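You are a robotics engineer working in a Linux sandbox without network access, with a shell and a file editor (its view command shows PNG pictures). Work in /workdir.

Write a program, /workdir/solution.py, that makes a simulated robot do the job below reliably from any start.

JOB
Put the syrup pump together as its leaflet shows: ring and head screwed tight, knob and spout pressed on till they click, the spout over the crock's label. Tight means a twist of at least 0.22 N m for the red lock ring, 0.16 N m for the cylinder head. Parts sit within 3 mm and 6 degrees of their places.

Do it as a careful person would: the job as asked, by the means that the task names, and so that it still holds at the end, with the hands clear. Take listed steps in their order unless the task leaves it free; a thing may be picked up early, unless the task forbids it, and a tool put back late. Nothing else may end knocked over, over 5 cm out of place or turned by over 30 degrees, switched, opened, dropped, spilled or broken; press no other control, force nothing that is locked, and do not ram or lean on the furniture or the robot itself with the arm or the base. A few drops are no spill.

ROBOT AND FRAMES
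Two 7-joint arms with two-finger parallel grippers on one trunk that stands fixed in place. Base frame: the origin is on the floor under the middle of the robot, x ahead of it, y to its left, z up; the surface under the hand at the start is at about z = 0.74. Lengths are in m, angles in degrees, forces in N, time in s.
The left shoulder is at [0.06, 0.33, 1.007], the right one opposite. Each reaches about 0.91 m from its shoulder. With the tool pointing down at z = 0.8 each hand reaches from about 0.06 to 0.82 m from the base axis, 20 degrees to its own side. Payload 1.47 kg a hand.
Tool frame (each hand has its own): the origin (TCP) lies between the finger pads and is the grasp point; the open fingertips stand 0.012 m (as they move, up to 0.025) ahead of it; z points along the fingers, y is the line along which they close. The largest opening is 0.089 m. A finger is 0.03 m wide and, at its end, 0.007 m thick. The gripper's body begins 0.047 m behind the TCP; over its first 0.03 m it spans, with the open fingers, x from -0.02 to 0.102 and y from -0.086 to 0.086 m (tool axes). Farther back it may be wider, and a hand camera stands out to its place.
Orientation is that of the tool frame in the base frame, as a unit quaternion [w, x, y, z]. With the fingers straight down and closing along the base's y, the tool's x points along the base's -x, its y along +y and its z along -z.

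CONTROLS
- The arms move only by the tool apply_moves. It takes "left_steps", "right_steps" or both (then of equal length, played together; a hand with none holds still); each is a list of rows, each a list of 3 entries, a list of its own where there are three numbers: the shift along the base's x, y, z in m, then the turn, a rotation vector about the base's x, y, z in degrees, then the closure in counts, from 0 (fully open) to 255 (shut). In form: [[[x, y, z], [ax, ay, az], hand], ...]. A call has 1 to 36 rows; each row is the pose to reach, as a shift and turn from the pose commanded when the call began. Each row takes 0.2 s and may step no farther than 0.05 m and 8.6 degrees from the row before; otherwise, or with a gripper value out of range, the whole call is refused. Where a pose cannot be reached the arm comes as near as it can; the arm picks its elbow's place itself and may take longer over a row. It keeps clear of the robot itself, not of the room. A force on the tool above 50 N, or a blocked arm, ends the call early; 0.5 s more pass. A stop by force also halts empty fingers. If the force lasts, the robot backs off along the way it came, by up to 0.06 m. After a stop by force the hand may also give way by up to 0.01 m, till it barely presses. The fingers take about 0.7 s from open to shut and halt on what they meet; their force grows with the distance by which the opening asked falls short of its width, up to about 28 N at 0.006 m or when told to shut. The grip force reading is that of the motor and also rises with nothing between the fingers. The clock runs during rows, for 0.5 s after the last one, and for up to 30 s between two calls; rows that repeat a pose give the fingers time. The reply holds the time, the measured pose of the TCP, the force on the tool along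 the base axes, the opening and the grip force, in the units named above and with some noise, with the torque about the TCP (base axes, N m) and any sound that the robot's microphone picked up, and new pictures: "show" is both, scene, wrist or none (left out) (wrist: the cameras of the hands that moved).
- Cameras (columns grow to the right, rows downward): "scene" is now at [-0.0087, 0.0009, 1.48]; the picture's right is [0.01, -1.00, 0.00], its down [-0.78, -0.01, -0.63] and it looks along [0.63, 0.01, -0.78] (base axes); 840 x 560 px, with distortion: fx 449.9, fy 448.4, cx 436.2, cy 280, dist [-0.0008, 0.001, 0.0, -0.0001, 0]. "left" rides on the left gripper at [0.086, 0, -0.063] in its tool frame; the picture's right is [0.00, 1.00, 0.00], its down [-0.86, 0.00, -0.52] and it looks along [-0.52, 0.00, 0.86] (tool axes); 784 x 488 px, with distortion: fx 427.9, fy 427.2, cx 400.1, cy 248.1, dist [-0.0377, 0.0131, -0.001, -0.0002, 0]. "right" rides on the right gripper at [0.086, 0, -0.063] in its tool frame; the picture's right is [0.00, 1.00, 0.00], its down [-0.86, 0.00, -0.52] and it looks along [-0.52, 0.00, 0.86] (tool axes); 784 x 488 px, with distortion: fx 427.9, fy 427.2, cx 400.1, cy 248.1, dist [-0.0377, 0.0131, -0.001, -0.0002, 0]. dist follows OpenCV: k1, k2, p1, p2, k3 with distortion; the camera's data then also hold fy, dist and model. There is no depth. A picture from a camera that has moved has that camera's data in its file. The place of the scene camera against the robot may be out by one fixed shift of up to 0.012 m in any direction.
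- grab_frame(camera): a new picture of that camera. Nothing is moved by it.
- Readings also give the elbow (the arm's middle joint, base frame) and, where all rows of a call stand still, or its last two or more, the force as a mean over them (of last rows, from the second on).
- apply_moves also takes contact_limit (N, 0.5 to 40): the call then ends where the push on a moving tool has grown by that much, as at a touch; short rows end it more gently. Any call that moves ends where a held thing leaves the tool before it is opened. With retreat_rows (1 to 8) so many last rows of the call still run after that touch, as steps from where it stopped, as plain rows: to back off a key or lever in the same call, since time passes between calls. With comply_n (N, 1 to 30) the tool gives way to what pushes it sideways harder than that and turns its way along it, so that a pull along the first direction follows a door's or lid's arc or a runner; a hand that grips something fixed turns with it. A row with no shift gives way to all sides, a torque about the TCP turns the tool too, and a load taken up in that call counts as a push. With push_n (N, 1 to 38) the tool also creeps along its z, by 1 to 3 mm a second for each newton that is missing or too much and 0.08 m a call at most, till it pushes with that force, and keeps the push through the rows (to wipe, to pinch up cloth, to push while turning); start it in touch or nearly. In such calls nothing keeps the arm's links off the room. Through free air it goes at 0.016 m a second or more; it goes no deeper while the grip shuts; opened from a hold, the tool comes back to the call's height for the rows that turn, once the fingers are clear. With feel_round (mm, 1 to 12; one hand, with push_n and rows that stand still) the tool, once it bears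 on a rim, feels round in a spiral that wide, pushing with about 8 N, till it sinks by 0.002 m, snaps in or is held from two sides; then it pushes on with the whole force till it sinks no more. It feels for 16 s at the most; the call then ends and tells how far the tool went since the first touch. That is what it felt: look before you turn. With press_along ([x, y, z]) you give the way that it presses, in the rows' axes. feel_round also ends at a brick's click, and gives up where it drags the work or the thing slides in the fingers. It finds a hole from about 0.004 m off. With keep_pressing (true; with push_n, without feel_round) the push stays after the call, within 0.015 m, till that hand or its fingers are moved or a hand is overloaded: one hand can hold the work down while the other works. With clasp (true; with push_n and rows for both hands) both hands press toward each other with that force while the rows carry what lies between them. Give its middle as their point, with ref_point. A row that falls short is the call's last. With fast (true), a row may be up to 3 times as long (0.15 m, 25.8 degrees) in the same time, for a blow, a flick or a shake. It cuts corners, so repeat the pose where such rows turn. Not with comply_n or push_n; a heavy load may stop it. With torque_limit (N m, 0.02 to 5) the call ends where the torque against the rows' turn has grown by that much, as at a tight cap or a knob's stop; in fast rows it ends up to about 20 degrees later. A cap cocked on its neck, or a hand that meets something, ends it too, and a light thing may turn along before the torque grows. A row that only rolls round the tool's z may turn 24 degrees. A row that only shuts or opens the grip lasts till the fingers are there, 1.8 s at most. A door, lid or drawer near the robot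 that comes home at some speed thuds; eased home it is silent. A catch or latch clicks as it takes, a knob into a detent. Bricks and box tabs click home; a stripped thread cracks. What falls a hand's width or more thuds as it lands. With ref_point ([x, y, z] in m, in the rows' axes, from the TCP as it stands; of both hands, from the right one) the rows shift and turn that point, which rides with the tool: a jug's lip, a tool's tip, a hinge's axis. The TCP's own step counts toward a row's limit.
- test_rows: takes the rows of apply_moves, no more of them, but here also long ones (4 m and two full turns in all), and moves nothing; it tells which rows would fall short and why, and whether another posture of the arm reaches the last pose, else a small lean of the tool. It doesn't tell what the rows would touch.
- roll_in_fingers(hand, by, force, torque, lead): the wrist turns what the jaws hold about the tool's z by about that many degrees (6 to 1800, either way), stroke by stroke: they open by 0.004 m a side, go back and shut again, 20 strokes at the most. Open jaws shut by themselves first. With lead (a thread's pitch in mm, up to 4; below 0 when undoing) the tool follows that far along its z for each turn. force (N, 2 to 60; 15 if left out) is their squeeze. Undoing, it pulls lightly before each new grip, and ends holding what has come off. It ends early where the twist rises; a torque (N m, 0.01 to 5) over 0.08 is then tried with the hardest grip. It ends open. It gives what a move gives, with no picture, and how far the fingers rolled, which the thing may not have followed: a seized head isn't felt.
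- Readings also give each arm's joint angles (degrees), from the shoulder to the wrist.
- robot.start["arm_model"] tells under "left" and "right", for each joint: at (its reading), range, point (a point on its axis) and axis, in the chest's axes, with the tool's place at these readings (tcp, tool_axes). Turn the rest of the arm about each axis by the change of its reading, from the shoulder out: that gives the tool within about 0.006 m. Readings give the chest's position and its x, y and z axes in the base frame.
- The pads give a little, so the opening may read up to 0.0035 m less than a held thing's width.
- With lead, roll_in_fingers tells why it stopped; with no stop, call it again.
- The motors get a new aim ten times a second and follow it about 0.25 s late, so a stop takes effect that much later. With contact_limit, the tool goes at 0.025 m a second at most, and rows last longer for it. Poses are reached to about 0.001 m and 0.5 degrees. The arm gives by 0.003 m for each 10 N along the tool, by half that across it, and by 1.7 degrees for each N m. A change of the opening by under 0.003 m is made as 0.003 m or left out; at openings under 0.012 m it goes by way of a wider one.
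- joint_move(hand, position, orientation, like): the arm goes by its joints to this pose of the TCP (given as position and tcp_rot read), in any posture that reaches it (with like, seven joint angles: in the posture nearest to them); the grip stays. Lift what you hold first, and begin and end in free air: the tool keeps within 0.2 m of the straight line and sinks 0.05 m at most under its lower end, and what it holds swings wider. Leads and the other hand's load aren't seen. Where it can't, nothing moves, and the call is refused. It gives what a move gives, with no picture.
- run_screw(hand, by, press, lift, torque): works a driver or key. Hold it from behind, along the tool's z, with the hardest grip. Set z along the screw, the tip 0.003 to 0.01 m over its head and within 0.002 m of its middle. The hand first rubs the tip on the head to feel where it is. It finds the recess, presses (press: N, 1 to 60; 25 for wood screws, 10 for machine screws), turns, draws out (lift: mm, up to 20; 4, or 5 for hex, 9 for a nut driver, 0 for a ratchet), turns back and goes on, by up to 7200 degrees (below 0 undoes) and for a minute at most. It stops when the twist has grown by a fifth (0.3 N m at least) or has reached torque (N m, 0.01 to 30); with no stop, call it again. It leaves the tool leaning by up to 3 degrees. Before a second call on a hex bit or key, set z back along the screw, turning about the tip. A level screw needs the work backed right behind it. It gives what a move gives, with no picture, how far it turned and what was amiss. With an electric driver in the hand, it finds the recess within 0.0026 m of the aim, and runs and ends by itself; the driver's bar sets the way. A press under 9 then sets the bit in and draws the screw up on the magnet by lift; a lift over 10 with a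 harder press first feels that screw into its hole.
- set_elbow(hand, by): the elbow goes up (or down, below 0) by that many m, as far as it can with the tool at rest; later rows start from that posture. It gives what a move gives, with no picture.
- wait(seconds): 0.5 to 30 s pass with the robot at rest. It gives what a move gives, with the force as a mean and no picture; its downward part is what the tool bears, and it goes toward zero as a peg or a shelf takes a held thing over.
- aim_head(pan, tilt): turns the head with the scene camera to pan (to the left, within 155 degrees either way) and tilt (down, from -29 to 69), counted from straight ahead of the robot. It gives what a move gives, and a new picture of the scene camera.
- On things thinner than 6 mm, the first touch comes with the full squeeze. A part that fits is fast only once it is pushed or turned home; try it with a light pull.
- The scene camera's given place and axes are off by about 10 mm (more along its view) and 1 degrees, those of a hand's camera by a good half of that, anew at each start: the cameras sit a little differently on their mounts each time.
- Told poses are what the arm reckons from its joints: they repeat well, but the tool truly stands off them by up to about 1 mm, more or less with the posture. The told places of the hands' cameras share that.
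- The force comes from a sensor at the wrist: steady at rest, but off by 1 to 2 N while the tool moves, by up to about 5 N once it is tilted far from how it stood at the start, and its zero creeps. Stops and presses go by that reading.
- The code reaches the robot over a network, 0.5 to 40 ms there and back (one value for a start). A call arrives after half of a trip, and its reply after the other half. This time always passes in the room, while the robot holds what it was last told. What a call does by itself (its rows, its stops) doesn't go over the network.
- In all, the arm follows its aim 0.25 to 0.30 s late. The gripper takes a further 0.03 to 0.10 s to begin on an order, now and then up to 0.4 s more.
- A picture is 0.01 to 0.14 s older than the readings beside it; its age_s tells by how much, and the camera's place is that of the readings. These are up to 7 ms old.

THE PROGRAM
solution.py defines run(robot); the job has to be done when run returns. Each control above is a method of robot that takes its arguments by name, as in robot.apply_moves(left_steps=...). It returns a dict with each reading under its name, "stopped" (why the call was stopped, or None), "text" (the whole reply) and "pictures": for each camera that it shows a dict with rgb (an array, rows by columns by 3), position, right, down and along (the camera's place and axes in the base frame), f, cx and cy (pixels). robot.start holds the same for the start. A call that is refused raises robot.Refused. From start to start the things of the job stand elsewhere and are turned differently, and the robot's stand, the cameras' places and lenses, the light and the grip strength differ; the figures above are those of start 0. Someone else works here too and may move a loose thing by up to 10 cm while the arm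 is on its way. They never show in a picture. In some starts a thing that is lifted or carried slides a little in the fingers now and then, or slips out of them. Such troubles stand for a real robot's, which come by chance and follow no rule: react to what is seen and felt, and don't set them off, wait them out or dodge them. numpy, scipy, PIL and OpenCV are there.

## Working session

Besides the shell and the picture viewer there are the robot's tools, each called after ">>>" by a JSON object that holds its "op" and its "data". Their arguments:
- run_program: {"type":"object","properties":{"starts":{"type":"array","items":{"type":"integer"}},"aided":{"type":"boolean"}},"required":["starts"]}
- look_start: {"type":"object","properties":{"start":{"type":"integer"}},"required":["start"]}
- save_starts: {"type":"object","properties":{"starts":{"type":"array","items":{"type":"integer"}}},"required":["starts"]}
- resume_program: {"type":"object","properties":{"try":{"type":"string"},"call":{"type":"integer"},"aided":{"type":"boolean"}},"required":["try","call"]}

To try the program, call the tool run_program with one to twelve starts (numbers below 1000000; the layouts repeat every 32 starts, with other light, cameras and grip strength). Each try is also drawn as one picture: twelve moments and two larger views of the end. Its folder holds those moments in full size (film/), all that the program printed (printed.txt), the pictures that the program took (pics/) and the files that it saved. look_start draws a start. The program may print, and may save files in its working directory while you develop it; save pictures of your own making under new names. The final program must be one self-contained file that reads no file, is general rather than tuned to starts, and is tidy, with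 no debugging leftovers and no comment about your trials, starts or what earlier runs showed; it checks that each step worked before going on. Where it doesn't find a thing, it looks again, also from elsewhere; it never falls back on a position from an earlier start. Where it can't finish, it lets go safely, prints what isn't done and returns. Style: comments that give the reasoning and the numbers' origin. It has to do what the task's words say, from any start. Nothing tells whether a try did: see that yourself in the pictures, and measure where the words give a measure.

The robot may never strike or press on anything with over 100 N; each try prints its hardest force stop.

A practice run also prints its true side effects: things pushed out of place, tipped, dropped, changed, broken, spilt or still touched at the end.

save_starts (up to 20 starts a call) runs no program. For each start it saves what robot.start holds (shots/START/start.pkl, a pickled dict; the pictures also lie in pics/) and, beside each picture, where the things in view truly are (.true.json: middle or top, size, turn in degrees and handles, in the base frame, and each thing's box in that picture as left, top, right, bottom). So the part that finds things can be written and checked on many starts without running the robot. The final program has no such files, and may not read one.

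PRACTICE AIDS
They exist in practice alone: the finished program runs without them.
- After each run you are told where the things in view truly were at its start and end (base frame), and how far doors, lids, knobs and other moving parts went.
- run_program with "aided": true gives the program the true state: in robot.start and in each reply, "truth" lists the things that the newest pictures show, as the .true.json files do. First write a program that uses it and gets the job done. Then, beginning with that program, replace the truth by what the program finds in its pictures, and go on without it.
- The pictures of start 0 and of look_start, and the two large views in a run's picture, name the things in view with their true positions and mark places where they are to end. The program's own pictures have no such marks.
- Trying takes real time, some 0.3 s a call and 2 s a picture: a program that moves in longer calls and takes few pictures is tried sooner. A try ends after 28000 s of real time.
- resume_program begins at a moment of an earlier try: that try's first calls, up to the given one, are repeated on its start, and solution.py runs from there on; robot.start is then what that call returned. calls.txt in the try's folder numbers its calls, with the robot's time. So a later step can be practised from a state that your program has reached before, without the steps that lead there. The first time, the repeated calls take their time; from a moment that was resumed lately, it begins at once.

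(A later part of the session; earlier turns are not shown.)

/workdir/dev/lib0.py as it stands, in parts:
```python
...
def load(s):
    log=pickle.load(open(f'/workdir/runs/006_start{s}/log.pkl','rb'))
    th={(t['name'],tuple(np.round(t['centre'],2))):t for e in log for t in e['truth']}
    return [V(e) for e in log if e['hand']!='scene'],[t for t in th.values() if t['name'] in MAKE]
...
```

```bash
cd /workdir && cat src/35_search.py src/60_grasp.py src/25_parts.py; cat dev/hook.py dev/mk.sh
```

```text
# ---------------------------------------------------------------------------------------------
# Finding things whose place isn't known
# ---------------------------------------------------------------------------------------------

TABLE = 0.74

# Colours as ranges of hue (degrees), saturation and brightness (the table's is 1).
RED = (-20, 14), (0.28, 1), (0.3, 9)
ORANGE = (14, 40), (0.4, 1), (0.45, 9)
BROWN = (10, 36), (0.35, 1), (0.1, 1.6)
YELLOW = (36, 66), (0.33, 1), (0.5, 9)
GREEN = (70, 140), (0.09, 1), (0.3, 9)
BLUE = (195, 245), (0.22, 1), (0.08, 9)
BLACK = (0, 360), (0, 0.25), (0, 0.72)
GREY = (0, 360), (0, 0.2), (0.35, 9)
ANY = (0, 360), (0, 1), (0, 9)


def fibonacci_sphere(count):
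    height = np.linspace(-1, 1, count)
    return turn(Z, 137.5 * np.arange(count)) @ X * np.sqrt(1 - height ** 2)[:, None] \
        + np.outer(height, Z)


@lru_cache(16)
class Pattern:
    """A shape's outline as seen from all round, thinned to a few points for a quick search.

    After them comes the place of the seal, should it wear one.
    """

    SIDES = fibonacci_sphere(160)
    POINTS = 32

    def __init__(self, shape):
        outlines = []
        for side in self.SIDES:
            rows = shape.edges(shape.middle + 0.4 * side)
            run = np.cumsum(rows[:, 6] * norm(np.cross(rows[:, 3:6], side)))
            shares = (np.arange(self.POINTS) + 0.5) / self.POINTS
            rows = rows[np.searchsorted(run, shares * run[-1]), :6]
            outlines.append([*rows, [*SEAL.mean(0), *Z]])
        outlines = np.array(outlines, np.float32)
        self.points, self.directions = outlines[..., :3] - shape.middle, outlines[..., 3:6]

    def pixels(self, view, middles, rotations):
        """For each rotation, about its own middle or a common one: the outline's pixels, and
        each edge's bearing.
        """
        middles, back = np.reshape(middles, (-1, 1, 3)), np.swapaxes(rotations, 1, 2)
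        side = np.argmax(((view.eye - middles) @ rotations)[:, 0] @ self.SIDES.T, 1)
        points = middles + self.points[side] @ back
        pixels = view.project(points)
        run = view.project(points + self.directions[side] @ back * MM) - pixels
        bearing = np.round(np.arctan2(run[..., 0], -run[..., 1]) / np.pi * BEARINGS) % BEARINGS
        bearing[:, -1] = BEARINGS
        return pixels, bearing.astype(np.int32)


def edge_votes(view, colour, scale, margin):
    """For each bearing and pixel (at half size): how clear an edge of that colour runs near by.

    Edges that cross it count against it, so that clutter doesn't match every outline. What the
    view doesn't show, and a margin round the picture, count neither for nor against. One more
    layer counts against places that have no blue within a seal's radius.
    """
    radius = 1.5 * MM * scale
    near = cv2.dilate(view.coloured(colour), disc(2 * radius))[::2, ::2]
    votes = np.array([cv2.GaussianBlur(cv2.dilate(edges * near, disc(radius)), (0, 0), 0.8 * radius)
                      for edges in view.bearings], np.int16)
    votes -= np.roll(votes, BEARINGS // 2, 0) // 2 + 25
    blue = cv2.dilate(view.coloured(BLUE)[::2, ::2], disc(9 * MM * scale))
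    votes = np.vstack([votes, [np.where(blue, 0, -100)]]) * view.open[::2, ::2]
    return np.pad(votes.astype(np.int8), [(0, 0), (margin, margin), (margin, margin)])


def search(part, views, ground, odds, low, high, count=10):
    """The likeliest places of a part between two corners of the table, as (votes, rough poses
    there, the likeliest first).

    The part is tried in all its attitudes on a 4 mm grid. Within a tile of the grid it looks
    much the same, so one set of pixel offsets serves the whole tile. For any places, ground gives
    their heights and odds how much their votes count.
    """
    shape, rotations, size = part.shape, part.attitudes, 16
    lifts = -((shape.skin[::3] - shape.middle) @ rotations[:, 2].T).min(0)
    tile = np.mgrid[:size, :size, :1].reshape(3, -1).T * 4 * MM
    corners = np.mgrid[low[0]:high[0]:size * 4 * MM, low[1]:high[1]:size * 4 * MM, :1]
    cells = corners.reshape(3, -1).T[:, None] + tile
    cells[..., 2] = ground(cells) + lifts.mean()
    scores = np.zeros(cells.shape[:2] + (len(rotations),), np.int16)
    for view in views:
        shown = np.flatnonzero(view.sees(cells).any(1))
        if not len(shown):
            continue
        scales = view.scale(cells[shown].mean(1))
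        margin = int(scales.max() * shape.reach) + 2
        votes = edge_votes(view, part.colour, np.median(scales), margin)
        strides = np.array(votes.strides[::-1], np.int32)
        for i in shown:
            middle = cells[i].mean(0)
            pixels, bearing = Pattern(part.sketch or shape).pixels(view, middle, rotations)
            raised = view.project(middle + np.outer(lifts - lifts.mean(), Z)) - view.project(middle)
            offsets = np.int32(np.round((pixels - view.project(middle) + raised[:, None]) / 2))
            places = np.round(view.project(cells[i]) / 2).astype(np.int32)
            inside = np.all((places >= 0) & (places < view.bearings.shape[:0:-1]), 1)
            index = np.add.outer((offsets @ strides[:2] + bearing * strides[2]).T,
                                 (places[inside] + margin) @ strides[:2])
            cast = votes.take(index, mode='clip')
            # Where a seal has to show, it weighs as much as a quarter of the outline.
            from_side = abs(unit(view.eye - middle) @ rotations[:, :, 2].T) < 0.75
            seal = cast[-1].T * np.int16(8 * part.sealed * from_side)
            scores[i, inside] += cast[:-1].sum(0, dtype=np.int16).T + seal
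    best = (scores.max(2) * odds(cells)).ravel()
    cells, scores = cells.reshape(-1, 3), scores.reshape(-1, len(rotations))
    found = []
    while len(found) < count and best.max() > 0:
        close = np.flatnonzero(norm(cells - cells[np.argmax(best)]) < 0.3 * shape.reach + 5 * MM)
        middles = cells[close[scores[close].argmax(0)]] + np.outer(lifts - lifts.mean(), Z)
        poses = pose(rotations, middles) @ pose(place=-shape.middle)
        found.append((best.max(), poses[np.argsort(-scores[close].max(0))]))
        best[close], scores[close] = 0, 0
    return found


def search_freely(part, views, low, high):
    """As search, for a part that has fallen and may lie on anything, in any attitude.

    There are too many such poses to try them all. So a crowd of random ones climbs toward more
    votes by random steps; from stage to stage the crowd is thinned and the votes get sharper.
    """
    shape, chance = part.shape, np.random.default_rng(views[0].rgb.sum())
    low, high = np.r_[low[:2], TABLE], np.r_[high[:2], TABLE + 0.18]  # the body on the crock's rim

    def tally(poses, maps):
        total = 0
        for view, votes in zip(views, maps):
            pixels, bearing = Pattern(part.sketch or shape).pixels(
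                view, carry(poses, shape.middle), poses[:, :3, :3])
            column, row = np.int32(pixels / 2 + 1.5).T
            index = np.ravel_multi_index((bearing.T, row, column), votes.shape, mode='clip')
            total += votes.take(index[:-1]).sum(0, dtype=int)
        return total

    middles = low + (high - low) * chance.random((200000, 3)) ** [1, 1, 2]  # most falls end low
    poses = pose(Rotation.random(len(middles), chance).as_matrix(), middles)
    poses = poses @ pose(place=-shape.middle)
    for crowd, rounds, blur in ((6000, 40, 3.5), (2500, 70, 1.8), (400, 150, 1)):
        maps = [edge_votes(view, part.colour, blur * view.scale((low + high) / 2), 1)
                for view in views]
        scores = np.concatenate([tally(some, maps) for some in np.array_split(poses, 50)])
        kept = np.argsort(-scores)[:crowd]
        poses, scores = poses[kept], scores[kept]
        for _ in range(rounds):
            # Steps along a few of the part's own axes keep those of its edges that already fit.
            steps = chance.normal(size=(crowd, 6)) * (chance.random((crowd, 6)) < 0.45)
            steps *= blur * MM * np.exp(chance.uniform(-0.5, 2, (crowd, 1)))
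            turns = Rotation.from_rotvec(steps[:, :3] / (0.6 * shape.reach)).as_matrix()
            pivots = chance.choice(shape.skin, crowd)
            tried = poses @ pose(turns, pivots + steps[:, 3:]) @ pose(place=-pivots)
            votes, middles = tally(tried, maps), carry(tried, shape.middle)
            better = (votes > scores) & np.all((middles > low) & (middles < high), 1)
            poses[better], scores[better] = tried[better], votes[better]
    scores[carry(poses, shape.sparse)[..., 2].min(1) < TABLE - 8 * MM] = 0
    found, middles = [], carry(poses, shape.middle)
    while len(found) < 10 and scores.max() > 0:
        best = np.argmax(scores)
        found.append((scores[best], poses[[best]]))
        parallel = angle_between(poses[:, :3, 2], poses[best, :3, 2]) < 20
        scores[parallel & (norm(middles - middles[best]) < 8 * MM)] = 0
    return found


# ---------------------------------------------------------------------------------------------
# Choosing an arm and a grasp
# ---------------------------------------------------------------------------------------------

@dataclass
class Plan:
    """How a part gets from one pose to another."""

    cost: float = np.inf
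    arm: Arm = None
    start: np.ndarray = None  # a round part's frame is turned to suit the goal
    goal: np.ndarray = None
    grasp: np.ndarray = None  # the tool's pose in the part's frame
    grip: Grip = None

    @property
    def pick(self):
        return self.start @ self.grasp


def grasps(grip, tilt):
    """Ways to lay the pads on a grip, as (cost, tool poses for all spins), the best first.

    The hand is tilted about the line along which it closes; above 0, its camera is on top. The
    contact lies some way in from the pad's lower side edge and from its end, as far as leaves
    the pad's lowest corner above the grip's floor. The pad is 30 mm wide.
    """
    rotations = turn(Z, grip.spins) @ turn(Y, tilt + 180 * (grip.floor > grip.height)) @ DOWN
    sin, cos = np.sin(np.radians(abs(tilt))), max(np.cos(np.radians(tilt)), 0.01)
    found = []
    for side in [6] * (abs(tilt) == 45) if grip.corner else (15, 10, 20, 6, 24, 3.5):
        deepest = (abs(grip.height - grip.floor) - side * sin) / cos
        for end in {min(depth, deepest) for depth in (12, 7, 3)} if deepest > 2.8 else ():
            on_pad = np.array([np.copysign(1, tilt) * (side - 15), 0, -end]) * MM
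            on_pad[2] += fingertip(grip.width * MM)
            cost = ((side - 15) / 8) ** 2 + 6 / end
            found.append((cost, pose(rotations, grip.contact - rotations @ on_pad)))
    return sorted(found, key=lambda grasp: grasp[0])


def awkwardness(frames):
    """What the attitudes of tool poses cost. The hand works best pointing down, with its fingers
    side by side, and never with its camera right underneath.
    """
    camera, askew = frames[:, 2, 0], abs(frames[:, 2, 1])
    costs = ((180 - lean(frames)) / 35) ** 2 + (askew / 0.2) ** 2
    return np.where((camera > -0.88) & (askew < 0.5) & (lean(frames) > 59), costs, np.inf)


class Planner:
    """Weighs all arms, tilts, spins and places on the pads for one part."""

    TILTS = sorted([*range(-60, 121, 15), -22, -7, 7, 22], key=abs)

    def __init__(self, arms, relief, failures):
        self.arms, self.relief, self.failures = arms, relief, failures

    def reaching(self, arm, frames, lift):
        """The cost of coming down onto tool poses; what has failed before costs more."""
        costs = arm.effort(np.vstack([frames, raised(frames, lift)]), self.relief)
        failed = sum(4 * near(frames, frame, 0.03, 25) for by, frame in self.failures if by is arm)
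        travel = norm(swing(arm.tool, frames)) / 400 + norm((frames - arm.tool)[:, :3, 3])
        return costs.reshape(2, -1).max(0) + failed + awkwardness(frames) + travel

    def carrying(self, part, start, goal, ceiling=np.inf):
        """The best plan for taking a part from one pose to another, if any is under a ceiling."""
        best, itself = Plan(ceiling), Relief([(part.shape, start)])
        starts = [start, part.flipped(start, start[:3, 1])][:1 + part.two_ended]
        for tilt, frame, (rank, grip), arm in product(self.TILTS, starts, enumerate(part.grips),
                                                      self.arms):
            ways, spins = grasps(grip, tilt), np.array(grip.spins)
            if not ways:
                continue
            least = sum(awkwardness(end @ ways[0][1]).min() for end in (frame, goal))
            if rank / 2 + ways[0][0] + least >= best.cost:
                continue
            taking = self.reaching(arm, frame @ ways[0][1], 60)
            if np.isinf(taking).all():
                continue
            giving = self.reaching(arm, goal @ ways[0][1], part.entry - part.loose + 30)
            hand, gaping = (hand_points(grip.width + gap, grip.width + GAPE) for gap in (0, GAPE))
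            # A round part may be put down at another spin than it was taken at.
            respin = abs(wrapped(spins[:, None] - spins)) / 400
            respin[respin > 0] += 0 if part.round else np.inf
            # Weight that hangs beside the grip turns a part more easily about the closing line.
            respin += abs(grip.at[0] * np.cos(np.radians(spins))) / 40
            for cost, family in ways:
                if rank / 2 + cost + taking.min() + giving.min() >= best.cost:
                    break
                picks, places = frame @ family, goal @ family
                take = taking + self.relief.crowding(carry(picks, hand))
                if not grip.corner:
                    take[np.isinf(itself.crowding(carry(picks, gaping)))] = np.inf
                give = giving + self.relief.crowding(carry(places, hand))
                totals = rank / 2 + cost + take[:, None] + give + respin
                i, j = np.unravel_index(np.argmin(totals), totals.shape)
                if totals[i, j] < best.cost:
                    best = Plan(totals[i, j], arm, picks[i] @ inverse(family[j]), goal, family[j],
                                grip)
        return best

    def bearing(self, grip, frame):
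        """The best plan for laying the fingers on a thing that stays where it is, with room to
        turn the hand by 30 degrees either way if the grip allows any spin.
        """
        best, hand = Plan(), hand_points(grip.width, grip.width + GAPE)
        for tilt, arm in product(self.TILTS, self.arms):
            for cost, family in grasps(grip, tilt)[:2]:
                totals = (cost + self.reaching(arm, frame @ family, 40)
                          + self.relief.crowding(carry(frame @ family, hand)))
                if grip.spins == Grip.spins:
                    totals = ndimage.maximum_filter1d(totals, 5, mode='wrap')
                if totals.min() < best.cost:
                    best = Plan(totals.min(), arm, frame, frame, cheapest(family, totals), grip)
        return best


# ---------------------------------------------------------------------------------------------
# The pump's parts, in mm, as measured in close pictures. Each frame lies in the middle of the
# part's foot, with z up and x toward the label when the pump stands assembled.
# ---------------------------------------------------------------------------------------------

def slab(bottom, top, half, at=(0, 0), corner=2):
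    return Turned([(0, bottom), (corner, bottom), (corner, top), (0, top)], at,
                  np.subtract(half, corner))


def post(radius, height, at=(0, 0), bore=0, bottom=0):
    return Turned([(bore, bottom), (radius, bottom), (radius, height), (bore, height)], at)


def bent(corners, radius):
    """An evenly divided path along straight runs, rounded at their corners."""
    corners = np.array(corners, float)
    path = [corners[0]]
    for before, corner, after in zip(corners, corners[1:], corners[2:]):
        into, out = unit(corner - before), unit(after - corner)
        bend, axis = angle_between(into, out), unit(np.cross(into, out))
        start = corner - into * radius * np.tan(np.radians(bend / 2))
        centre = start + radius * np.cross(axis, into)
        path += list(centre + turn(axis, np.linspace(0, bend, 12)) @ (start - centre))
    path = np.array(path + [corners[-1]])
    run = np.r_[0, np.cumsum(norm(np.diff(path, axis=0)))]
    return np.stack([np.interp(np.linspace(0, run[-1], 80), run, c) for c in path.T], 1)


def coil(radius, height, turns, wire):
    """A spring's wire: so many open turns, and three quarters of a flat one at each end."""
    run = np.linspace(-0.75, turns + 0.75, 24 * turns)
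    rise = wire + (height - 2 * wire) * np.clip(run / turns, 0, 1)
    return Tube(turn(Z, 360 * run) @ X * radius + np.outer(rise, Z), wire)


CROCK = Shape(Turned([(0, 0), (9, 0), (11, 1), (12, 3), (12, 97.5), (11.7, 98.7), (10.7, 99.7),
                      (9.5, 100), (8.3, 99.7), (7.3, 98.7), (7, 97.5), (7, 7), (6.2, 5.5),
                      (5.4, 4.6), (4, 4), (0, 4)], half=(73, 38)))
CROCK_FLOOR = 6
CYLINDER_X, RISER_X = -40, 50
MOUTH, ROD_TOP = 128.6, 189  # heights over the body's foot: of both tubes, of the seated plunger
BODY = Shape(Turned([(15.3, 10), (19, 10), (19, 92), (25, 92), (25, 94), (19, 94), (19, 126.4),
                     (17.5, 128.6), (15.3, 128.6)], (CYLINDER_X, 0)),
             Turned([(7.9, 10), (11, 10), (11, 127.6), (10, 128.9), (7.9, 128.9)], (RISER_X, 0)),
             slab(2, 10, (78, 12.7)), *[slab(0, 5, (7.5, 43), (x, 0)) for x in (-60.3, 60.3)])
FIN_X = 12
FIN = Shape(slab(2, 16, (3.5, 22), (FIN_X, 0), corner=1))
COVER = Shape(Pierced((87, 52), 2, [(CYLINDER_X, 20), (RISER_X, 12)]), *FIN.solids)
RING = Shape(post(27.6, 12, bore=19.45))
COLLAR = Shape(post(13, 12, bore=6.6))
HEAD = Shape(Turned([(20, 0), (24.7, 0), (24.7, 15), (23, 17), (6.5, 17), (6.5, 14), (20, 14)]))
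KNOB = Shape(Turned([(6.2, 0), (11, 0), (20, 12), (20, 22), (16, 27), (0, 27), (0, 12), (6.2, 12)]))
PLUNGER = Shape(Turned([(0, 0), (13.7, 0), (14.7, 2), (14.7, 15), (5.9, 15), (5.9, 92.4),
                        (4.6, 95), (0, 95)]))
# Its rod mirrors what is near, so the plunger is told by the blue seal round its piston.
SEAL = (15.2 * Ball.CIRCLE + 7.5 * Z) * MM
SPOUT = Shape(Turned([(12.4, 0), (14.8, 0), (14.8, 21.2), (8, 27.4), (0, 27.4), (0, 18),
                      (11.3, 18), (11.3, 2)]),
              Tube(bent([(0, 0, 27.4), (0, 0, 48.5), (67.4, 0, 48.5), (73.7, 0, 30)], 11), 5.8))
# The spring is told from other things by its wire, but measured better as a plain sleeve.
WIRE = Shape(coil(12.6, 68, 10, 1.1))
SPRING = Shape(post(13.6, 68.4, bore=11.8, bottom=1.6))
LARGE_BALL, SMALL_BALL = Shape(Ball(9.5)), Shape(Ball(6.35))
# The drying board with its two pegs and its ring socket: not a part, but in the fingers' way.
BOARD_TOP = 8
BOARD = Shape(slab(0, BOARD_TOP, (135, 100)), post(10, 22, (15, -65), bottom=BOARD_TOP),
              post(10, 28, (92, 54), bottom=BOARD_TOP), post(20, 16, (92, -45), 16, BOARD_TOP))




# ======================= development hook =======================
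import pickle as _pk, time as _time, os as _os, sys as _sys, traceback as _tb, json as _json, glob as _glob
np.set_printoptions(suppress=True, linewidth=200, precision=3)
cv2.setNumThreads(1)
_NAME = {'crock':'syrup crock','drying board':'drying board','pump body':'pump body','cover':'crock cover','lock ring':'red lock ring','small ball':'small valve ball','large ball':'large valve ball','spring':'pump spring','plunger':'plunger','cylinder head':'cylinder head','collar':'portion collar','knob':'pump knob','spout':'pump spout'}
class H: n=0; t=0; truth=[]; out=None; rec=None; old=[]; job=None; stop=None; resume=None; quiet=0; pics=[]
def log(*a):
    print('%d %.0fs/%.0f'%(H.n,H.t,_time.process_time()),*a,file=H.out,flush=True)
def _records(d):
    out=[]
    with open(d+'/rec.pkl','rb') as f:
        while True:
            try: out.append(_pk.load(f))
            except Exception: break
    for side in('left','right'):
        fs=iter(sorted(_glob.glob(d+'/pics/*_%s.png'%side),key=lambda f:int(f.split('/')[-1].split('_')[0]))[1:])
        for k,kw,r in out[1:]:
            if not isinstance(r,str) and side in r['pictures'] and 'file' not in r['pictures'][side]: r['pictures'][side]['file']=next(fs,'')
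    return out
def _rgb(r):
    r=dict(r); r['pictures']={k:dict(p,rgb=cv2.imread(p['file'])[:,:,::-1].copy()) if _os.path.exists(p.get('file','')) else p for k,p in r.get('pictures',{}).items()}; return r
def _strip(r,live=True):
    r={k:v for k,v in r.items() if k!='text'}
    r['pictures']={k:{a:b for a,b in p.items() if a!='rgb'} for k,p in (r.get('pictures') or {}).items()}
    return r
class Ended(BaseException): pass
H.drop={}; H.fuse=None; H.rng=None
def _fault(robot,k,kw):
    """practice only: lets the held part fall"""
    a=H.job and H.job.arm
    if not(a and a.held and H.drop.get(a.held.name,0)>0 and k in('apply_moves','joint_move') and 'contact_limit' not in kw): return
    H.rng=H.rng or np.random.default_rng(int(abs(robot.start['pictures']['left']['f']*1000)))
    if H.fuse is None: H.fuse=H.rng.choice([1,1,1,2,2,3])
    H.fuse-=1
    if H.fuse>=0: return
    H.fuse=None; n=H.drop[a.held.name]; H.drop[a.held.name]-=1
    if H.rng.random()>n: return
    key=a.side+'_steps'; still=[[0,0,0],[0,0,0],255]; rows=kw.get(key,[still]); i=H.rng.integers(len(rows)//3,len(rows))
    rows=rows[:i]+[[*rows[i][:2],int(255*(1-(a.read('width')+.007)/WIDEST))]]
    r=robot.apply_moves(**{key:rows}); r=dict(robot.apply_moves(**{key:[still]})); r['stopped']='the held thing left the tool'
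    log('DROP',a.held.name,r[a.side+'_position']); return r
class Rob:
    def __init__(s,robot):
        s.r=robot; s.Refused=robot.Refused
        s.start=H.old[0][2] if H.old else robot.start
        if H.rec: _pk.dump(('start',{},_strip(s.start)),H.rec)
        s.i=0
    def __getattr__(s,k):
        def f(**kw):
            s.i+=1
            if s.i<len(H.old):
                k0,kw0,r=H.old[s.i]
                if k0!=k: log('DIVERGED',k0,k); raise Ended
                if not isinstance(r,str): r=_rgb(r)
            else:
                try: r=_fault(s.r,k,kw) or getattr(s.r,k)(**kw)
                except s.Refused as e: r=str(e)
            if isinstance(r,str):
                if H.rec: _pk.dump((k,kw,r),H.rec); H.rec.flush()
                log('REFUSED',k,r); raise s.Refused(r)
            H.n+=1; H.t=r.get('time_s',H.t)
            if H.rec: _pk.dump((k,kw,_strip(r)),H.rec); H.rec.flush()
            if r.get('truth'): H.truth=r['truth']; H.all=r['truth']+[t for t in getattr(H,'all',[]) if not any(t['name']==u['name'] and (t['name']!='portion collar' or norm(np.subtract(t['centre'],u['centre']))<.01) for u in r['truth'])]
            if r.get('stopped') and 'asked' not in r['stopped']: log('   STOP',r['stopped'][:150])
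            if r.get('heard'): log('   HEARD',r['heard'])
            for key in r:
                if 'out of reach' in key or 'short' in key: log('   SHORT',key[:60],str(r[key])[:100])
            return r
        return f
def _vs(thing,frame):
    if frame is None: return 'none'
    sk=carry(frame,thing.shape.skin); c=carry(frame,(CROCK if thing.name=='crock' else thing.shape).middle)
    T=[t for t in getattr(H,'all',[]) if t['name']==_NAME[thing.name]]
    s='%s hd%.1f ln%.1f'%(c,heading(frame),lean(frame))
    if T:
        t=min(T,key=lambda t:norm(c-t['centre'])); s+=' err%s true hd%.0f ln%.0f'%(((c-t['centre'])*1e3).round(1),wrapped(t['yaw']-90),t['tilt'])
    return s
def _after(cls,name,fn):
    old=getattr(cls,name) if cls else globals()[name]
    def new(*a,**k):
        r=old(*a,**k)
        try: fn(r,*a,**k)
        except Ended: raise
        except Exception: log('hook error',_tb.format_exc()[-300:])
        return r
    if cls: setattr(cls,name,new)
    else: globals()[name]=new
def _plan(p):
    if not p.arm: return 'none'
    return 'w%d '%p.grip.width+'%.1f %s pad%s pick hd%.0f ln%.0f place hd%.0f ln%.0f'%(p.cost,p.arm.side,(carry(inverse(p.grasp),p.grip.contact)*1e3).round(),heading(p.pick),180-lean(p.pick),heading(p.goal@p.grasp),180-lean(p.goal@p.grasp))
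def _fit(r,shape,guess,*a,**k):
    who=_sys._getframe(2).f_code.co_name
    if who not in('measure','<listcomp>'): log('    fit',who,'m%.2f'%r[1],swing(guess,r[0]).round(1),((carry(r[0],k.get('pivot',shape.middle))-carry(guess,k.get('pivot',shape.middle)))*1e3).round(1))
_after(None,'fit',_fit)
_after(None,'camera_in_tool',lambda r,s:log('camera q%.2f'%r[1],swing(CAMERA,r[0]),(r[0]-CAMERA)[:3,3]*1e3))
_after(None,'lettering',lambda r,v,c,o:log('lettering',r,'hd%.0f'%heading(c),v.eye))
_after(Bench,'find',lambda r,b,t,*a:log('  find',t.name,'m%.2f'%r[1],_vs(t,r[0])))
_after(Part,'measure',lambda r,t,*a:_sys._getframe(2).f_code.co_name=='locate' and log('  measure',t.name,'m%.2f'%r[1],_vs(t,r[0])))
_after(Planner,'carrying',lambda r,*a:(r.arm or r.cost==np.inf) and log('  plan',_plan(r)))
_after(Arm,'twist',lambda r,a,x:_sys._getframe(2).f_code.co_name=='tighten' and log('    twist %.2f'%(r-_sys._getframe(2).f_locals['slack']),a.read('contact_force')))
_after(Part,'evidence',lambda r,*a:len(a)>3 and log('    evidence %.2f'%r))
_after(Planner,'bearing',lambda r,*a:log('  bearing',_plan(r)))
_after(Job,'find_label',lambda r,j:log('label',_vs(j.crock,j.crock.pose)))
_after(Job,'take',lambda r,j,p:log('  taken w',j.arm.read('width'),j.arm.read('grip_force')))
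_after(Job,'check_hold',lambda r,j,v:log('  hold',_vs(j.arm.held,v[-1].tool@j.arm.hold)))
_after(Arm,'touches',lambda r,a,g,*b,**k:log('    touches',_sys._getframe(2).f_code.co_name,r,((a.tool-g)[:3,3]*1e3).round(1),a.read('contact_force')))
_after(Arm,'push',lambda r,a,f,free:log('    push',f,a.tool[:3,3].round(4),a.read('contact_force')))
_after(Arm,'follow',lambda r,a,f,**k:'torque_limit' in k and log('    turn',r,len(f),'left %.0f'%swing(a.tool,f[-1])[2],'z%.4f'%a.tool[2,3],a.read('contact_force'),a.read('torque'),'wound %.0f'%_sys._getframe(3).f_locals.get('wound')))
_after(Job,'assemble',lambda r,j,p,*c:log('DONE',p.name,_vs(p,j.crock.pose@p.seat(p.home))))
_persist=Job.persist
def _snap(j):
    b=j.bench
    return dict(n=H.n,k=H.k,i=H.rob.i,poses=[t.pose for t in b.things],levels={b.things.index(p):v for p,v in b.levels.items()},strangers=b.strangers[::2,::2].astype(np.float32),
        arms=[(a.camera,a.grey,a.opening) for a in j.arms],arm=j.arms.index(j.arm),clicks=j.link.clicks,label=b.label,readings=_strip(j.link.readings),all=getattr(H,'all',[]))
def _restore(j,s):
    b=j.bench
    for t,p in zip(b.things,s['poses']):
        t.pose=p
        if p is not None: t.hint=t.middle[:2]
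    b.label=s.get('label',b.crock.pose[:3,0])
    for i,v in s['levels'].items(): b.mount(b.things[i],v)
    b.strangers=np.kron(s['strangers'],np.ones((2,2),np.float32))
    for a,v in zip(j.arms,s['arms']): a.camera,a.grey,a.opening=v
    j.arm=j.arms[s['arm']]; j.link.clicks=s['clicks']; j.link.readings.update(s['readings']); H.n=s['n']; H.all=s['all']; H.rob.i=s['i']
H.k=-1; H.state=None
def _p(j,name,step,*a):
    H.job=j; H.k+=1
    if H.state and H.k<H.state['k']: return True
    if H.state and H.k==H.state['k']:
        _restore(j,H.state)
        if H.resume and H.resume[2:]:
            j.link.readings.update(H.rob.r.start); j.arm=j.arms[H.resume[2]=='right']; j.arm.opening=0; p=a[0]
            p.pose,p.hint,p.fallen=None,j.arm.tool[:2,3],True; j.collect()
    elif H.rec and H.k: _pk.dump(_snap(j),open('snap%d.pkl'%H.n,'wb'))
    if name==H.stop: raise Ended
    def s(*a):
        log('==',name)
        try: return step(*a)
        except Trouble as e:
            log('TROUBLE',name,e,'@',' '.join(f.name for f in _tb.extract_tb(e.__traceback__) if f.name not in('new','s','act','follow','call')))
            H.bad=getattr(H,'bad',0)+('to be seen' in str(e))+.5*('no hand' in str(e))
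            if H.drop and H.bad>=1: raise Ended
            raise
    return _persist(j,name,s,*a)
Job.persist=_p
_run=run
def run(robot):
    H.out=open('log.txt','w'); H.rec=open('rec.pkl','wb')
    if H.resume:
        d='/workdir/runs/'+H.resume[0]; H.state=_pk.load(open(d+'/snap%d.pkl'%H.resume[1],'rb')); H.old=_records(d)[:1]; H.state['i']=0
        _pk.dump(H.state,open('snap%d.pkl'%H.resume[1],'wb'))
    H.rob=Rob(robot)
    try: _run(H.rob)
    except Ended: pass
    except Exception: log('CRASH',_tb.format_exc()); print('CRASH',_tb.format_exc()[-200:])
    import resource; log('END memory',resource.getrusage(resource.RUSAGE_SELF).ru_maxrss//1024)
#!/bin/bash
# mk.sh final | mk.sh dev ["python statements"]
cd /workdir
if [ "$1" = final ]; then cat src/*.py > solution.py; else cat src/*.py dev/hook.py > solution.py; echo "$2" >> solution.py; fi
python -c "
import os; os.chdir('/tmp'); exec(open('/workdir/solution.py').read())"
```

```bash
cd /workdir && ls runs | tail -12; for r in 034_start83 034_start66; do echo == $r; grep -E "DROP|TROUBLE|STOP|CRASH" runs/$r/log.txt | cut -c1-220 | head -12; grep -n REFUSED runs/$r/log.txt | cut -c1-260 | head -6;  grep REFUSED runs/$r/log.txt | cut -d' ' -f3- | cut -c1-200 | sed 's/[0-9.]\+/N/g' | sort | uniq -c | sort -rn | head -5; done
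```

```text
033_start66
033_start67
033_start69
033_start74
033_start83
033_start95
034_start66
034_start67
034_start74
034_start81
034_start83
034_start95
== 034_start83
409 636s/82 DROP cylinder head [0.6265, 0.1251, 1.0318]
410 639s/82    STOP the held thing left the tool
410 639s/82 TROUBLE cylinder head it slipped out of the fingers @ assemble put_on aim look_closely go move
640 1137s/285 TROUBLE cylinder head its place couldn't be made out @ assemble take approach
1690 2083s/328 CRASH Traceback (most recent call last):
306:723 1298s/323 REFUSED joint_move it found no way there; nothing moved
307:724 1300s/323 REFUSED joint_move it found no way there; nothing moved
308:724 1300s/323 REFUSED joint_move it found no way there; nothing moved
309:725 1301s/323 REFUSED joint_move it found no way there; nothing moved
310:726 1302s/323 REFUSED joint_move it found no way there; nothing moved
311:726 1302s/323 REFUSED joint_move it found no way there; nothing moved
   1934 REFUSED joint_move it found no way there; nothing moved
    968   log('REFUSED',k,r); raise sNRefused(r)
== 034_start66
440 691s/81 DROP cylinder head [0.5575, -0.0342, 1.0328]
441 695s/81    STOP the held thing left the tool
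441 695s/81 TROUBLE cylinder head it slipped out of the fingers @ assemble put_on aim look_closely go move
865 1622s/466 TROUBLE cylinder head apply_moves was refused: row 1 steps farther than a row can; nothing moved @ assemble take approach look_closely go
882 1650s/474 TROUBLE cylinder head apply_moves was refused: row 1 steps farther than a row can; nothing moved @ assemble take approach look_closely go
899 1680s/482 TROUBLE cylinder head apply_moves was refused: row 1 steps farther than a row can; nothing moved @ assemble take approach look_closely go
917 1713s/490 TROUBLE cylinder head apply_moves was refused: row 1 steps farther than a row can; nothing moved @ assemble take approach look_closely go
934 1742s/498 TROUBLE cylinder head apply_moves was refused: row 1 steps farther than a row can; nothing moved @ assemble take approach look_closely go
1917 2565s/513 CRASH Traceback (most recent call last):
302:861 1614s/466 REFUSED joint_move it found no way there; nothing moved
303:862 1617s/466 REFUSED joint_move it found no way there; nothing moved
304:863 1619s/466 REFUSED joint_move it found no way there; nothing moved
305:864 1620s/466 REFUSED joint_move it found no way there; nothing moved
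307:865 1622s/466 REFUSED apply_moves row 1 steps farther than a row can; nothing moved
313:879 1644s/474 REFUSED joint_move it found no way there; nothing moved
   1956 REFUSED joint_move it found no way there; nothing moved
    971   log('REFUSED',k,r); raise sNRefused(r)
      5 REFUSED apply_moves row N steps farther than a row can; nothing moved
```

```bash
cd /workdir && cat src/50_chain.py; cat dev/calls.py; cat dev/step.sh
```

```text
# ---------------------------------------------------------------------------------------------
# The arms
# ---------------------------------------------------------------------------------------------

class Chain:
    """Kinematics of one arm, from the model that the robot tells, for many postures at once."""

    # Elbow up and the arm in one upright plane: this keeps its links far from the bench.
    EASY = np.array([0, 20, 0, 90, 0, 70, 0.0])

    def __init__(self, model, chest):
        self.zero = np.array(model['at'])
        self.low, self.high = np.array(model['range']).T
        self.points = carry(chest, model['point'])
        self.axes = unit(model['axis']) @ chest[:3, :3].T
        tool_axes = Rotation.from_matrix(np.transpose(model['tool_axes'])).as_matrix()
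        self.tool = chest @ pose(tool_axes, model['tcp'])
        self.shoulder = self.points[0]
        self.twists = np.zeros((7, 4, 4))  # the joints' generators, for Rodrigues' formula
        self.twists[:, :3, :3] = np.cross(np.eye(3), self.axes[:, None])
        self.twists[:, :3, 3] = np.cross(self.points, self.axes)

    def forward(self, joints):
        """The tool's pose, and a point on each joint's axis with that axis."""
        angles = np.radians(joints - self.zero)[..., None, None]
        frames = np.eye(4) + np.sin(angles) * self.twists
        frames += (1 - np.cos(angles)) * (self.twists @ self.twists)
        for i in range(1, 7):
            frames[:, i] = frames[:, i - 1] @ frames[:, i]
        points, axes = (np.einsum('njab,jb->nja', frames[..., :3, :3], vectors)
                        for vectors in (self.points, self.axes))
        return frames[:, -1] @ self.tool, points + frames[..., :3, 3], axes

    def solve(self, goals, seed=None):
        """Postures for tool poses by damped least squares, and which of the poses they reach.

        Without a seed the spare freedom is drawn toward EASY. With one the posture changes as
        little as it can, as the robot's does over short rows, and the last joint isn't unwound.
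        """
        if seed is None:
            joints = np.tile(self.EASY, (len(goals), 1))
            wrist = carry(goals, -0.25 * Z) - self.shoulder
            joints[:, 0] = np.degrees(np.arctan2(wrist[:, 1], wrist[:, 0])) * self.axes[0, 2]
            seen = inverse(self.forward(joints)[0]) @ goals
            joints[:, 6] = heading(seen) * np.sign(self.axes[6] @ self.tool[:3, 2])
        else:
            joints = np.array(np.broadcast_to(seed, (len(goals), 7)), float)
        rounds = 24 if seed is None else 10
        for i in range(rounds):
            tool, points, axes = self.forward(joints)
            # A radian of the tool's turn counts like 0.2 m, about the length of the hand.
            error = np.hstack([(goals - tool)[:, :3, 3], 0.2 * np.radians(swing(tool, goals))])
            rates = np.dstack([np.cross(axes, tool[:, None, :3, 3] - points), 0.2 * axes])
            pull = np.zeros_like(joints)
            if seed is None and i < rounds - 6:
                pull[:, [2, 4]] = -np.radians(joints[:, [2, 4]]) * [0.5, 0.15]
            rest = error - np.einsum('njk,nj->nk', rates, pull)
            square = np.swapaxes(rates, 1, 2) @ rates + 1e-4 * np.eye(6)
            step = np.degrees(pull + (rates @ np.linalg.solve(square, rest[..., None]))[..., 0])
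            joints += step / np.maximum(1, abs(step).max(1, keepdims=True) / 25)
            joints[:, :6] = np.clip(joints[:, :6], self.low[:6], self.high[:6])
            # The elbow is stretched straight at about 19 degrees; stay on the bent side.
            joints[:, 3] = np.maximum(joints[:, 3], 30)
        if seed is None:
            joints[:, 6] = wrapped(joints[:, 6])
        return joints, (norm(error) < 1 * MM) & (self.room(joints) > 4)

    def room(self, joints):
        """Degrees left to the nearest end of a joint's range."""
        return np.minimum(joints - self.low, self.high - joints).min(-1)

    def slack(self, frames):
        """How much farther the arm could stretch at these tool poses. Upper arm and forearm span
        0.644 m; the wrist joint lies 247 mm behind the TCP and 76 mm beside the tool's axis.
        """
        x, y, z = np.moveaxis(carry(inverse(frames), self.shoulder), -1, 0)
        return 0.644 - np.hypot(np.hypot(x, y) - 0.076, z + 0.247)


"""calls.py run first last: the calls with tool places and joints"""
import sys,numpy as np
sys.path.insert(0,'/workdir/dev'); import replay
G=replay.load(sys.argv[1]); a,b=int(sys.argv[2]),int(sys.argv[3])
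n=int(open('/workdir/runs/%s/log.txt'%sys.argv[1]).readline().split()[0])
for k,kw,r in G['H'].old[1:]:
    if isinstance(r,str): continue
    n+=1
    if a<=n<=b and k not in('wait',):
        s=kw.get('hand') or kw.get('camera') or ('left' if 'left_steps' in kw else 'right')
        if k=='grab_frame': print(n,'pic',[(t['name'][-6:],np.round(t['centre'],3).tolist()) for t in r.get('truth',[]) if any(w in t['name'] for w in sys.argv[4:])]); continue
        print(n,k[:5],s[0],len(kw.get(s+'_steps',[])),np.round(r[s+'_position'],3),np.int32(r[s+'_joint angles']),np.round(r[s+'_contact_force']),r.get('heard') or '')
#!/bin/bash
# step.sh run 'name' [first line] [last line]: compact log of a step
sed -n "/== $2/,/DONE $2/p" /workdir/runs/$1/log.txt | sed 's/^\([0-9]*\) [0-9]*s\/[0-9]* */\1 /;s/  */ /g;s/\[ /[/g;s/ \]/]/g' | uniq | sed -n "${3:-1},${4:-60}p" | cut -c1-150
```

```bash
cd /workdir && export OMP_NUM_THREADS=1 OPENBLAS_NUM_THREADS=1; cat > dev/ref.py <<'E'
"""ref.py run first last: calls with refusals"""
import sys,numpy as np
np.set_printoptions(suppress=True,linewidth=200)
sys.path.insert(0,'/workdir/dev'); import replay
G=replay.load(sys.argv[1]); a,b=int(sys.argv[2]),int(sys.argv[3])
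n=0
for k,kw,r in G['H'].old[1:]:
    if not isinstance(r,str): n+=1
    if a<=n<=b and k not in('wait','grab_frame'):
        s=kw.get('hand') or ('left' if 'left_steps' in kw else 'right')
        if isinstance(r,str): print(n,'REF',k[:5],np.round(kw.get('position',0),3),np.int32(kw.get('like',0)))
        else: print(n,k[:5],s[0],len(kw.get(s+'_steps',[])),np.round(r[s+'_position'],3),np.int32(r[s+'_joint angles']),np.int32(kw.get('like',0)))
E
python dev/ref.py 034_start83 716 728; python dev/ref.py 034_start66 855 866; dev/step.sh 034_start83 'cylinder head' 1 45
```

```text
718 apply l 9 [0.238 0.426 1.02 ] [-11 -44 -12 142  -5  95 -45] 0
719 joint l 0 [0.231 0.461 1.02 ] [-45 -72  -3 160   9  77 -15] [-46 -72  -2 160   9  77 -16]
720 apply l 1 [0.231 0.461 1.014] [-45 -72  -3 161   9  76 -16] 0
723 apply l 1 [0.232 0.461 1.02 ] [-45 -72  -3 160   9  77 -15] 0
723 REF joint [0.176 0.381 1.02 ] [ 23 -75   3 157 -21 108 142]
724 joint l 0 [0.204 0.386 1.002] [-12 -73   0 159  -5  92  62] [-11 -73   0 159  -6  92  63]
724 REF joint [0.176 0.381 1.02 ] [ 23 -75   3 157 -21 108 142]
724 REF joint [0.185 0.377 1.006] [  5 -74   2 158 -13 100 102]
725 joint l 0 [0.194 0.379 1.003] [ -2 -73   1 158 -10  96  83] [ -3 -74   1 158  -9  96  82]
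725 REF joint [0.185 0.377 1.006] [  5 -74   2 158 -13 100 102]
726 apply l 2 [0.185 0.378 1.006] [ -6 -76   7 159  -8  98  92] 0
726 REF joint [0.176 0.381 1.02 ] [ 23 -75   3 157 -21 108 142]
726 REF joint [0.177 0.377 1.012] [  8 -75   5 158 -14 103 117]
727 apply l 2 [0.178 0.377 1.012] [-29 -85  22 159   2  98  83] 0
727 REF joint [0.176 0.381 1.02 ] [ 23 -75   3 157 -21 108 142]
727 REF joint [0.166 0.373 1.017] [ -3 -80  12 158  -9 103 113]
728 apply l 1 [0.178 0.377 1.012] [-29 -85  22 159   2  98  83] 0
728 REF joint [0.176 0.381 1.02 ] [ 23 -75   3 157 -21 108 142]
728 REF joint [0.166 0.374 1.017] [ -3 -80  12 158  -9 103 113]
857 apply l 11 [0.361 0.282 0.844] [  8   3  -2 133   3  72  44] 0
860 apply l 9 [0.36  0.282 1.021] [  8  -8  -1 116   3 101  46] 0
861 joint l 0 [0.301 0.5   1.08 ] [-35 -35   0 130   0  85  84] [-35 -35   0 130   0  85  84]
861 REF joint [0.145 0.299 1.02 ] [  87   38   -1   54  -10   89 -120]
862 joint r 0 [ 0.5   -0.147  1.108] [ 18   1   7  92  -5  87 -17] [ 26   1  -1  92  -5  87 -17]
862 REF joint [0.145 0.299 1.02 ] [  87   38   -1   54  -10   89 -120]
863 joint r 0 [0.407 0.113 1.076] [ 51  19   5  73  -9  88 -68] [ 53  19   2  73  -8  88 -69]
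863 REF joint [0.145 0.299 1.02 ] [  87   38   -1   54  -10   89 -120]
864 joint r 0 [0.296 0.223 1.05 ] [ 68  29   3  64 -11  89 -94] [ 69  28   1  64  -9  89 -94]
864 REF joint [0.145 0.299 1.02 ] [  87   38   -1   54  -10   89 -120]
865 apply r 7 [0.239 0.251 1.039] [  72   30    7   63  -14   89 -101] 0
865 REF apply 0 0
866 joint r 0 [ 0.554 -0.006  1.015] [ 24  21   2  83  19  74 -66] [ 24  20   2  83  18  74 -66]
390 == cylinder head
390 plan w50 3.0 left pad[0. 0. 20.] pick hd0 ln0 place hd61 ln0
398 measure cylinder head m0.56 [0.463 0.281 0.748] hd-0.7 ln0.0 err[0.6 0. 0.2] true hd97 ln0
398 plan w50 3.2 left pad[0. 0. 20.] pick hd44 ln0 place hd-134 ln0
402 fit still_there m0.47 [-0.1 -0. -0.] [0. 0. 0.3]
403 touches take False [0.2 -0.1 -0.2] [-0.3 0.2 0.4]
405 taken w 0.0496 27.7
409 DROP cylinder head [0.6265, 0.1251, 1.0318]
410 STOP the held thing left the tool
410 TROUBLE cylinder head it slipped out of the fingers @ assemble put_on aim look_closely go move
424 find crock m0.40 [0.587 0.121 0.79] hd-179.3 ln0.0 err[0.2 0.1 0.3] true hd-178 ln0
424 == cylinder head
435 find cylinder head m0.22 [0.797 0.22 0.755] hd-106.8 ln18.2 err[170.3 97.8 -122.7] true hd-30 ln0
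435 find cylinder head m0.27 [0.759 0.173 0.772] hd2.2 ln74.5 err[132.4 50.8 -106.1] true hd-30 ln0
446 find cylinder head m0.13 [0.799 0.231 0.755] hd-84.2 ln18.2 err[171.6 109.4 -123.] true hd-30 ln0
446 find cylinder head m0.30 [0.666 0.094 0.845] hd0.6 ln80.3 err[38.6 -28.1 -32.6] true hd-30 ln0
461 find cylinder head m0.16 [0.796 0.23 0.746] hd-58.5 ln0.0 err[169.4 108.5 -132.1] true hd-30 ln0
461 find cylinder head m0.20 [0.821 -0.047 0.76] hd-101.6 ln97.9 err[193.6 -169.2 -117.9] true hd-30 ln0
474 find cylinder head m0.17 [0.671 0.541 0.747] hd-70.5 ln0.0 err[43.6 418.8 -131.4] true hd-30 ln0
474 find cylinder head m0.28 [0.638 0.506 0.768] hd80.9 ln59.9 err[11.4 383.6 -110.3] true hd-30 ln0
483 find cylinder head m0.06 [0.526 0.074 0.755] hd-84.3 ln17.2 err[-101.5 -47.5 -122.8] true hd-30 ln0
483 find cylinder head m0.41 [0.503 0.13 0.773] hd1.2 ln74.0 err[-124.2 8.2 -105.3] true hd-30 ln0
483 plan none
483 bearing w22 6.0 left pad[0. 0. 13.] pick hd1 ln0 place hd1 ln0
483 plan w50 16.6 left pad[-12. 0. 16.] pick hd1 ln22 place hd61 ln90
483 plan w50 15.5 left pad[-12. 0. 16.] pick hd1 ln22 place hd-89 ln90
483 plan w50 11.5 left pad[-12. 0. 18.] pick hd1 ln1 place hd-14 ln75
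483 bearing w22 6.0 left pad[0. 0. 13.] pick hd1 ln0 place hd1 ln0
489 measure crock m0.38 [0.587 0.121 0.79] hd-179.0 ln0.0 err[0.2 0.3 0.2] true hd-178 ln0
489 find crock m0.19 [0.565 0.121 0.79] hd1.2 ln0.0 err[-21.9 -0.1 0.] true hd-178 ln0
489 fit inspect m0.32 [-0.1 0.5 -0.8] [-0.8 -0.1 -0.5]
489 evidence 1.00
493 fit still_there m0.37 [-0.9 0. -0.] [-0.7 0.2 0.1]
494 touches reach_for False [0.4 -0. 0.6] [-0.1 0.1 0.6]
507 measure crock m0.37 [0.637 0.187 0.79] hd179.3 ln0.0 err[2.3 1.6 0.3] true hd179 ln0
507 find crock m0.18 [0.615 0.187 0.79] hd-0.8 ln0.0 err[-20.2 1.8 0.2] true hd179 ln0
507 fit inspect m0.32 [0.1 0.7 -0.9] [-1. 0.1 -0.7]
507 evidence 1.00
507 plan w50 10.9 left pad[-12. 0. 18.] pick hd1 ln1 place hd-16 ln75
513 measure cylinder head m0.00 [0.503 0.13 0.774] hd1.1 ln73.8 err[-174.1 -55.5 -103.9] true hd-31 ln0
513 find cylinder head m0.03 [0.652 0.057 0.753] hd-28.9 ln12.2 err[-24.6 -128.6 -124.5] true hd-31 ln0
526 find cylinder head m0.04 [0.576 0.125 0.755] hd153.6 ln15.2 err[-100.9 -60.5 -123.] true hd-31 ln0
526 find cylinder head m0.33 [0.558 0.178 0.79] hd-1.1 ln90.2 err[-119.1 -7.6 -87.9] true hd-31 ln0
537 find cylinder head m0.13 [0.796 0.22 0.755] hd-163.8 ln17.2 err[119.3 33.7 -122.7] true hd-31 ln0
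537 find cylinder head m0.33 [0.704 0.06 0.903] hd2.4 ln67.0 err[27.2 -126.1 25.3] true hd-31 ln0
```

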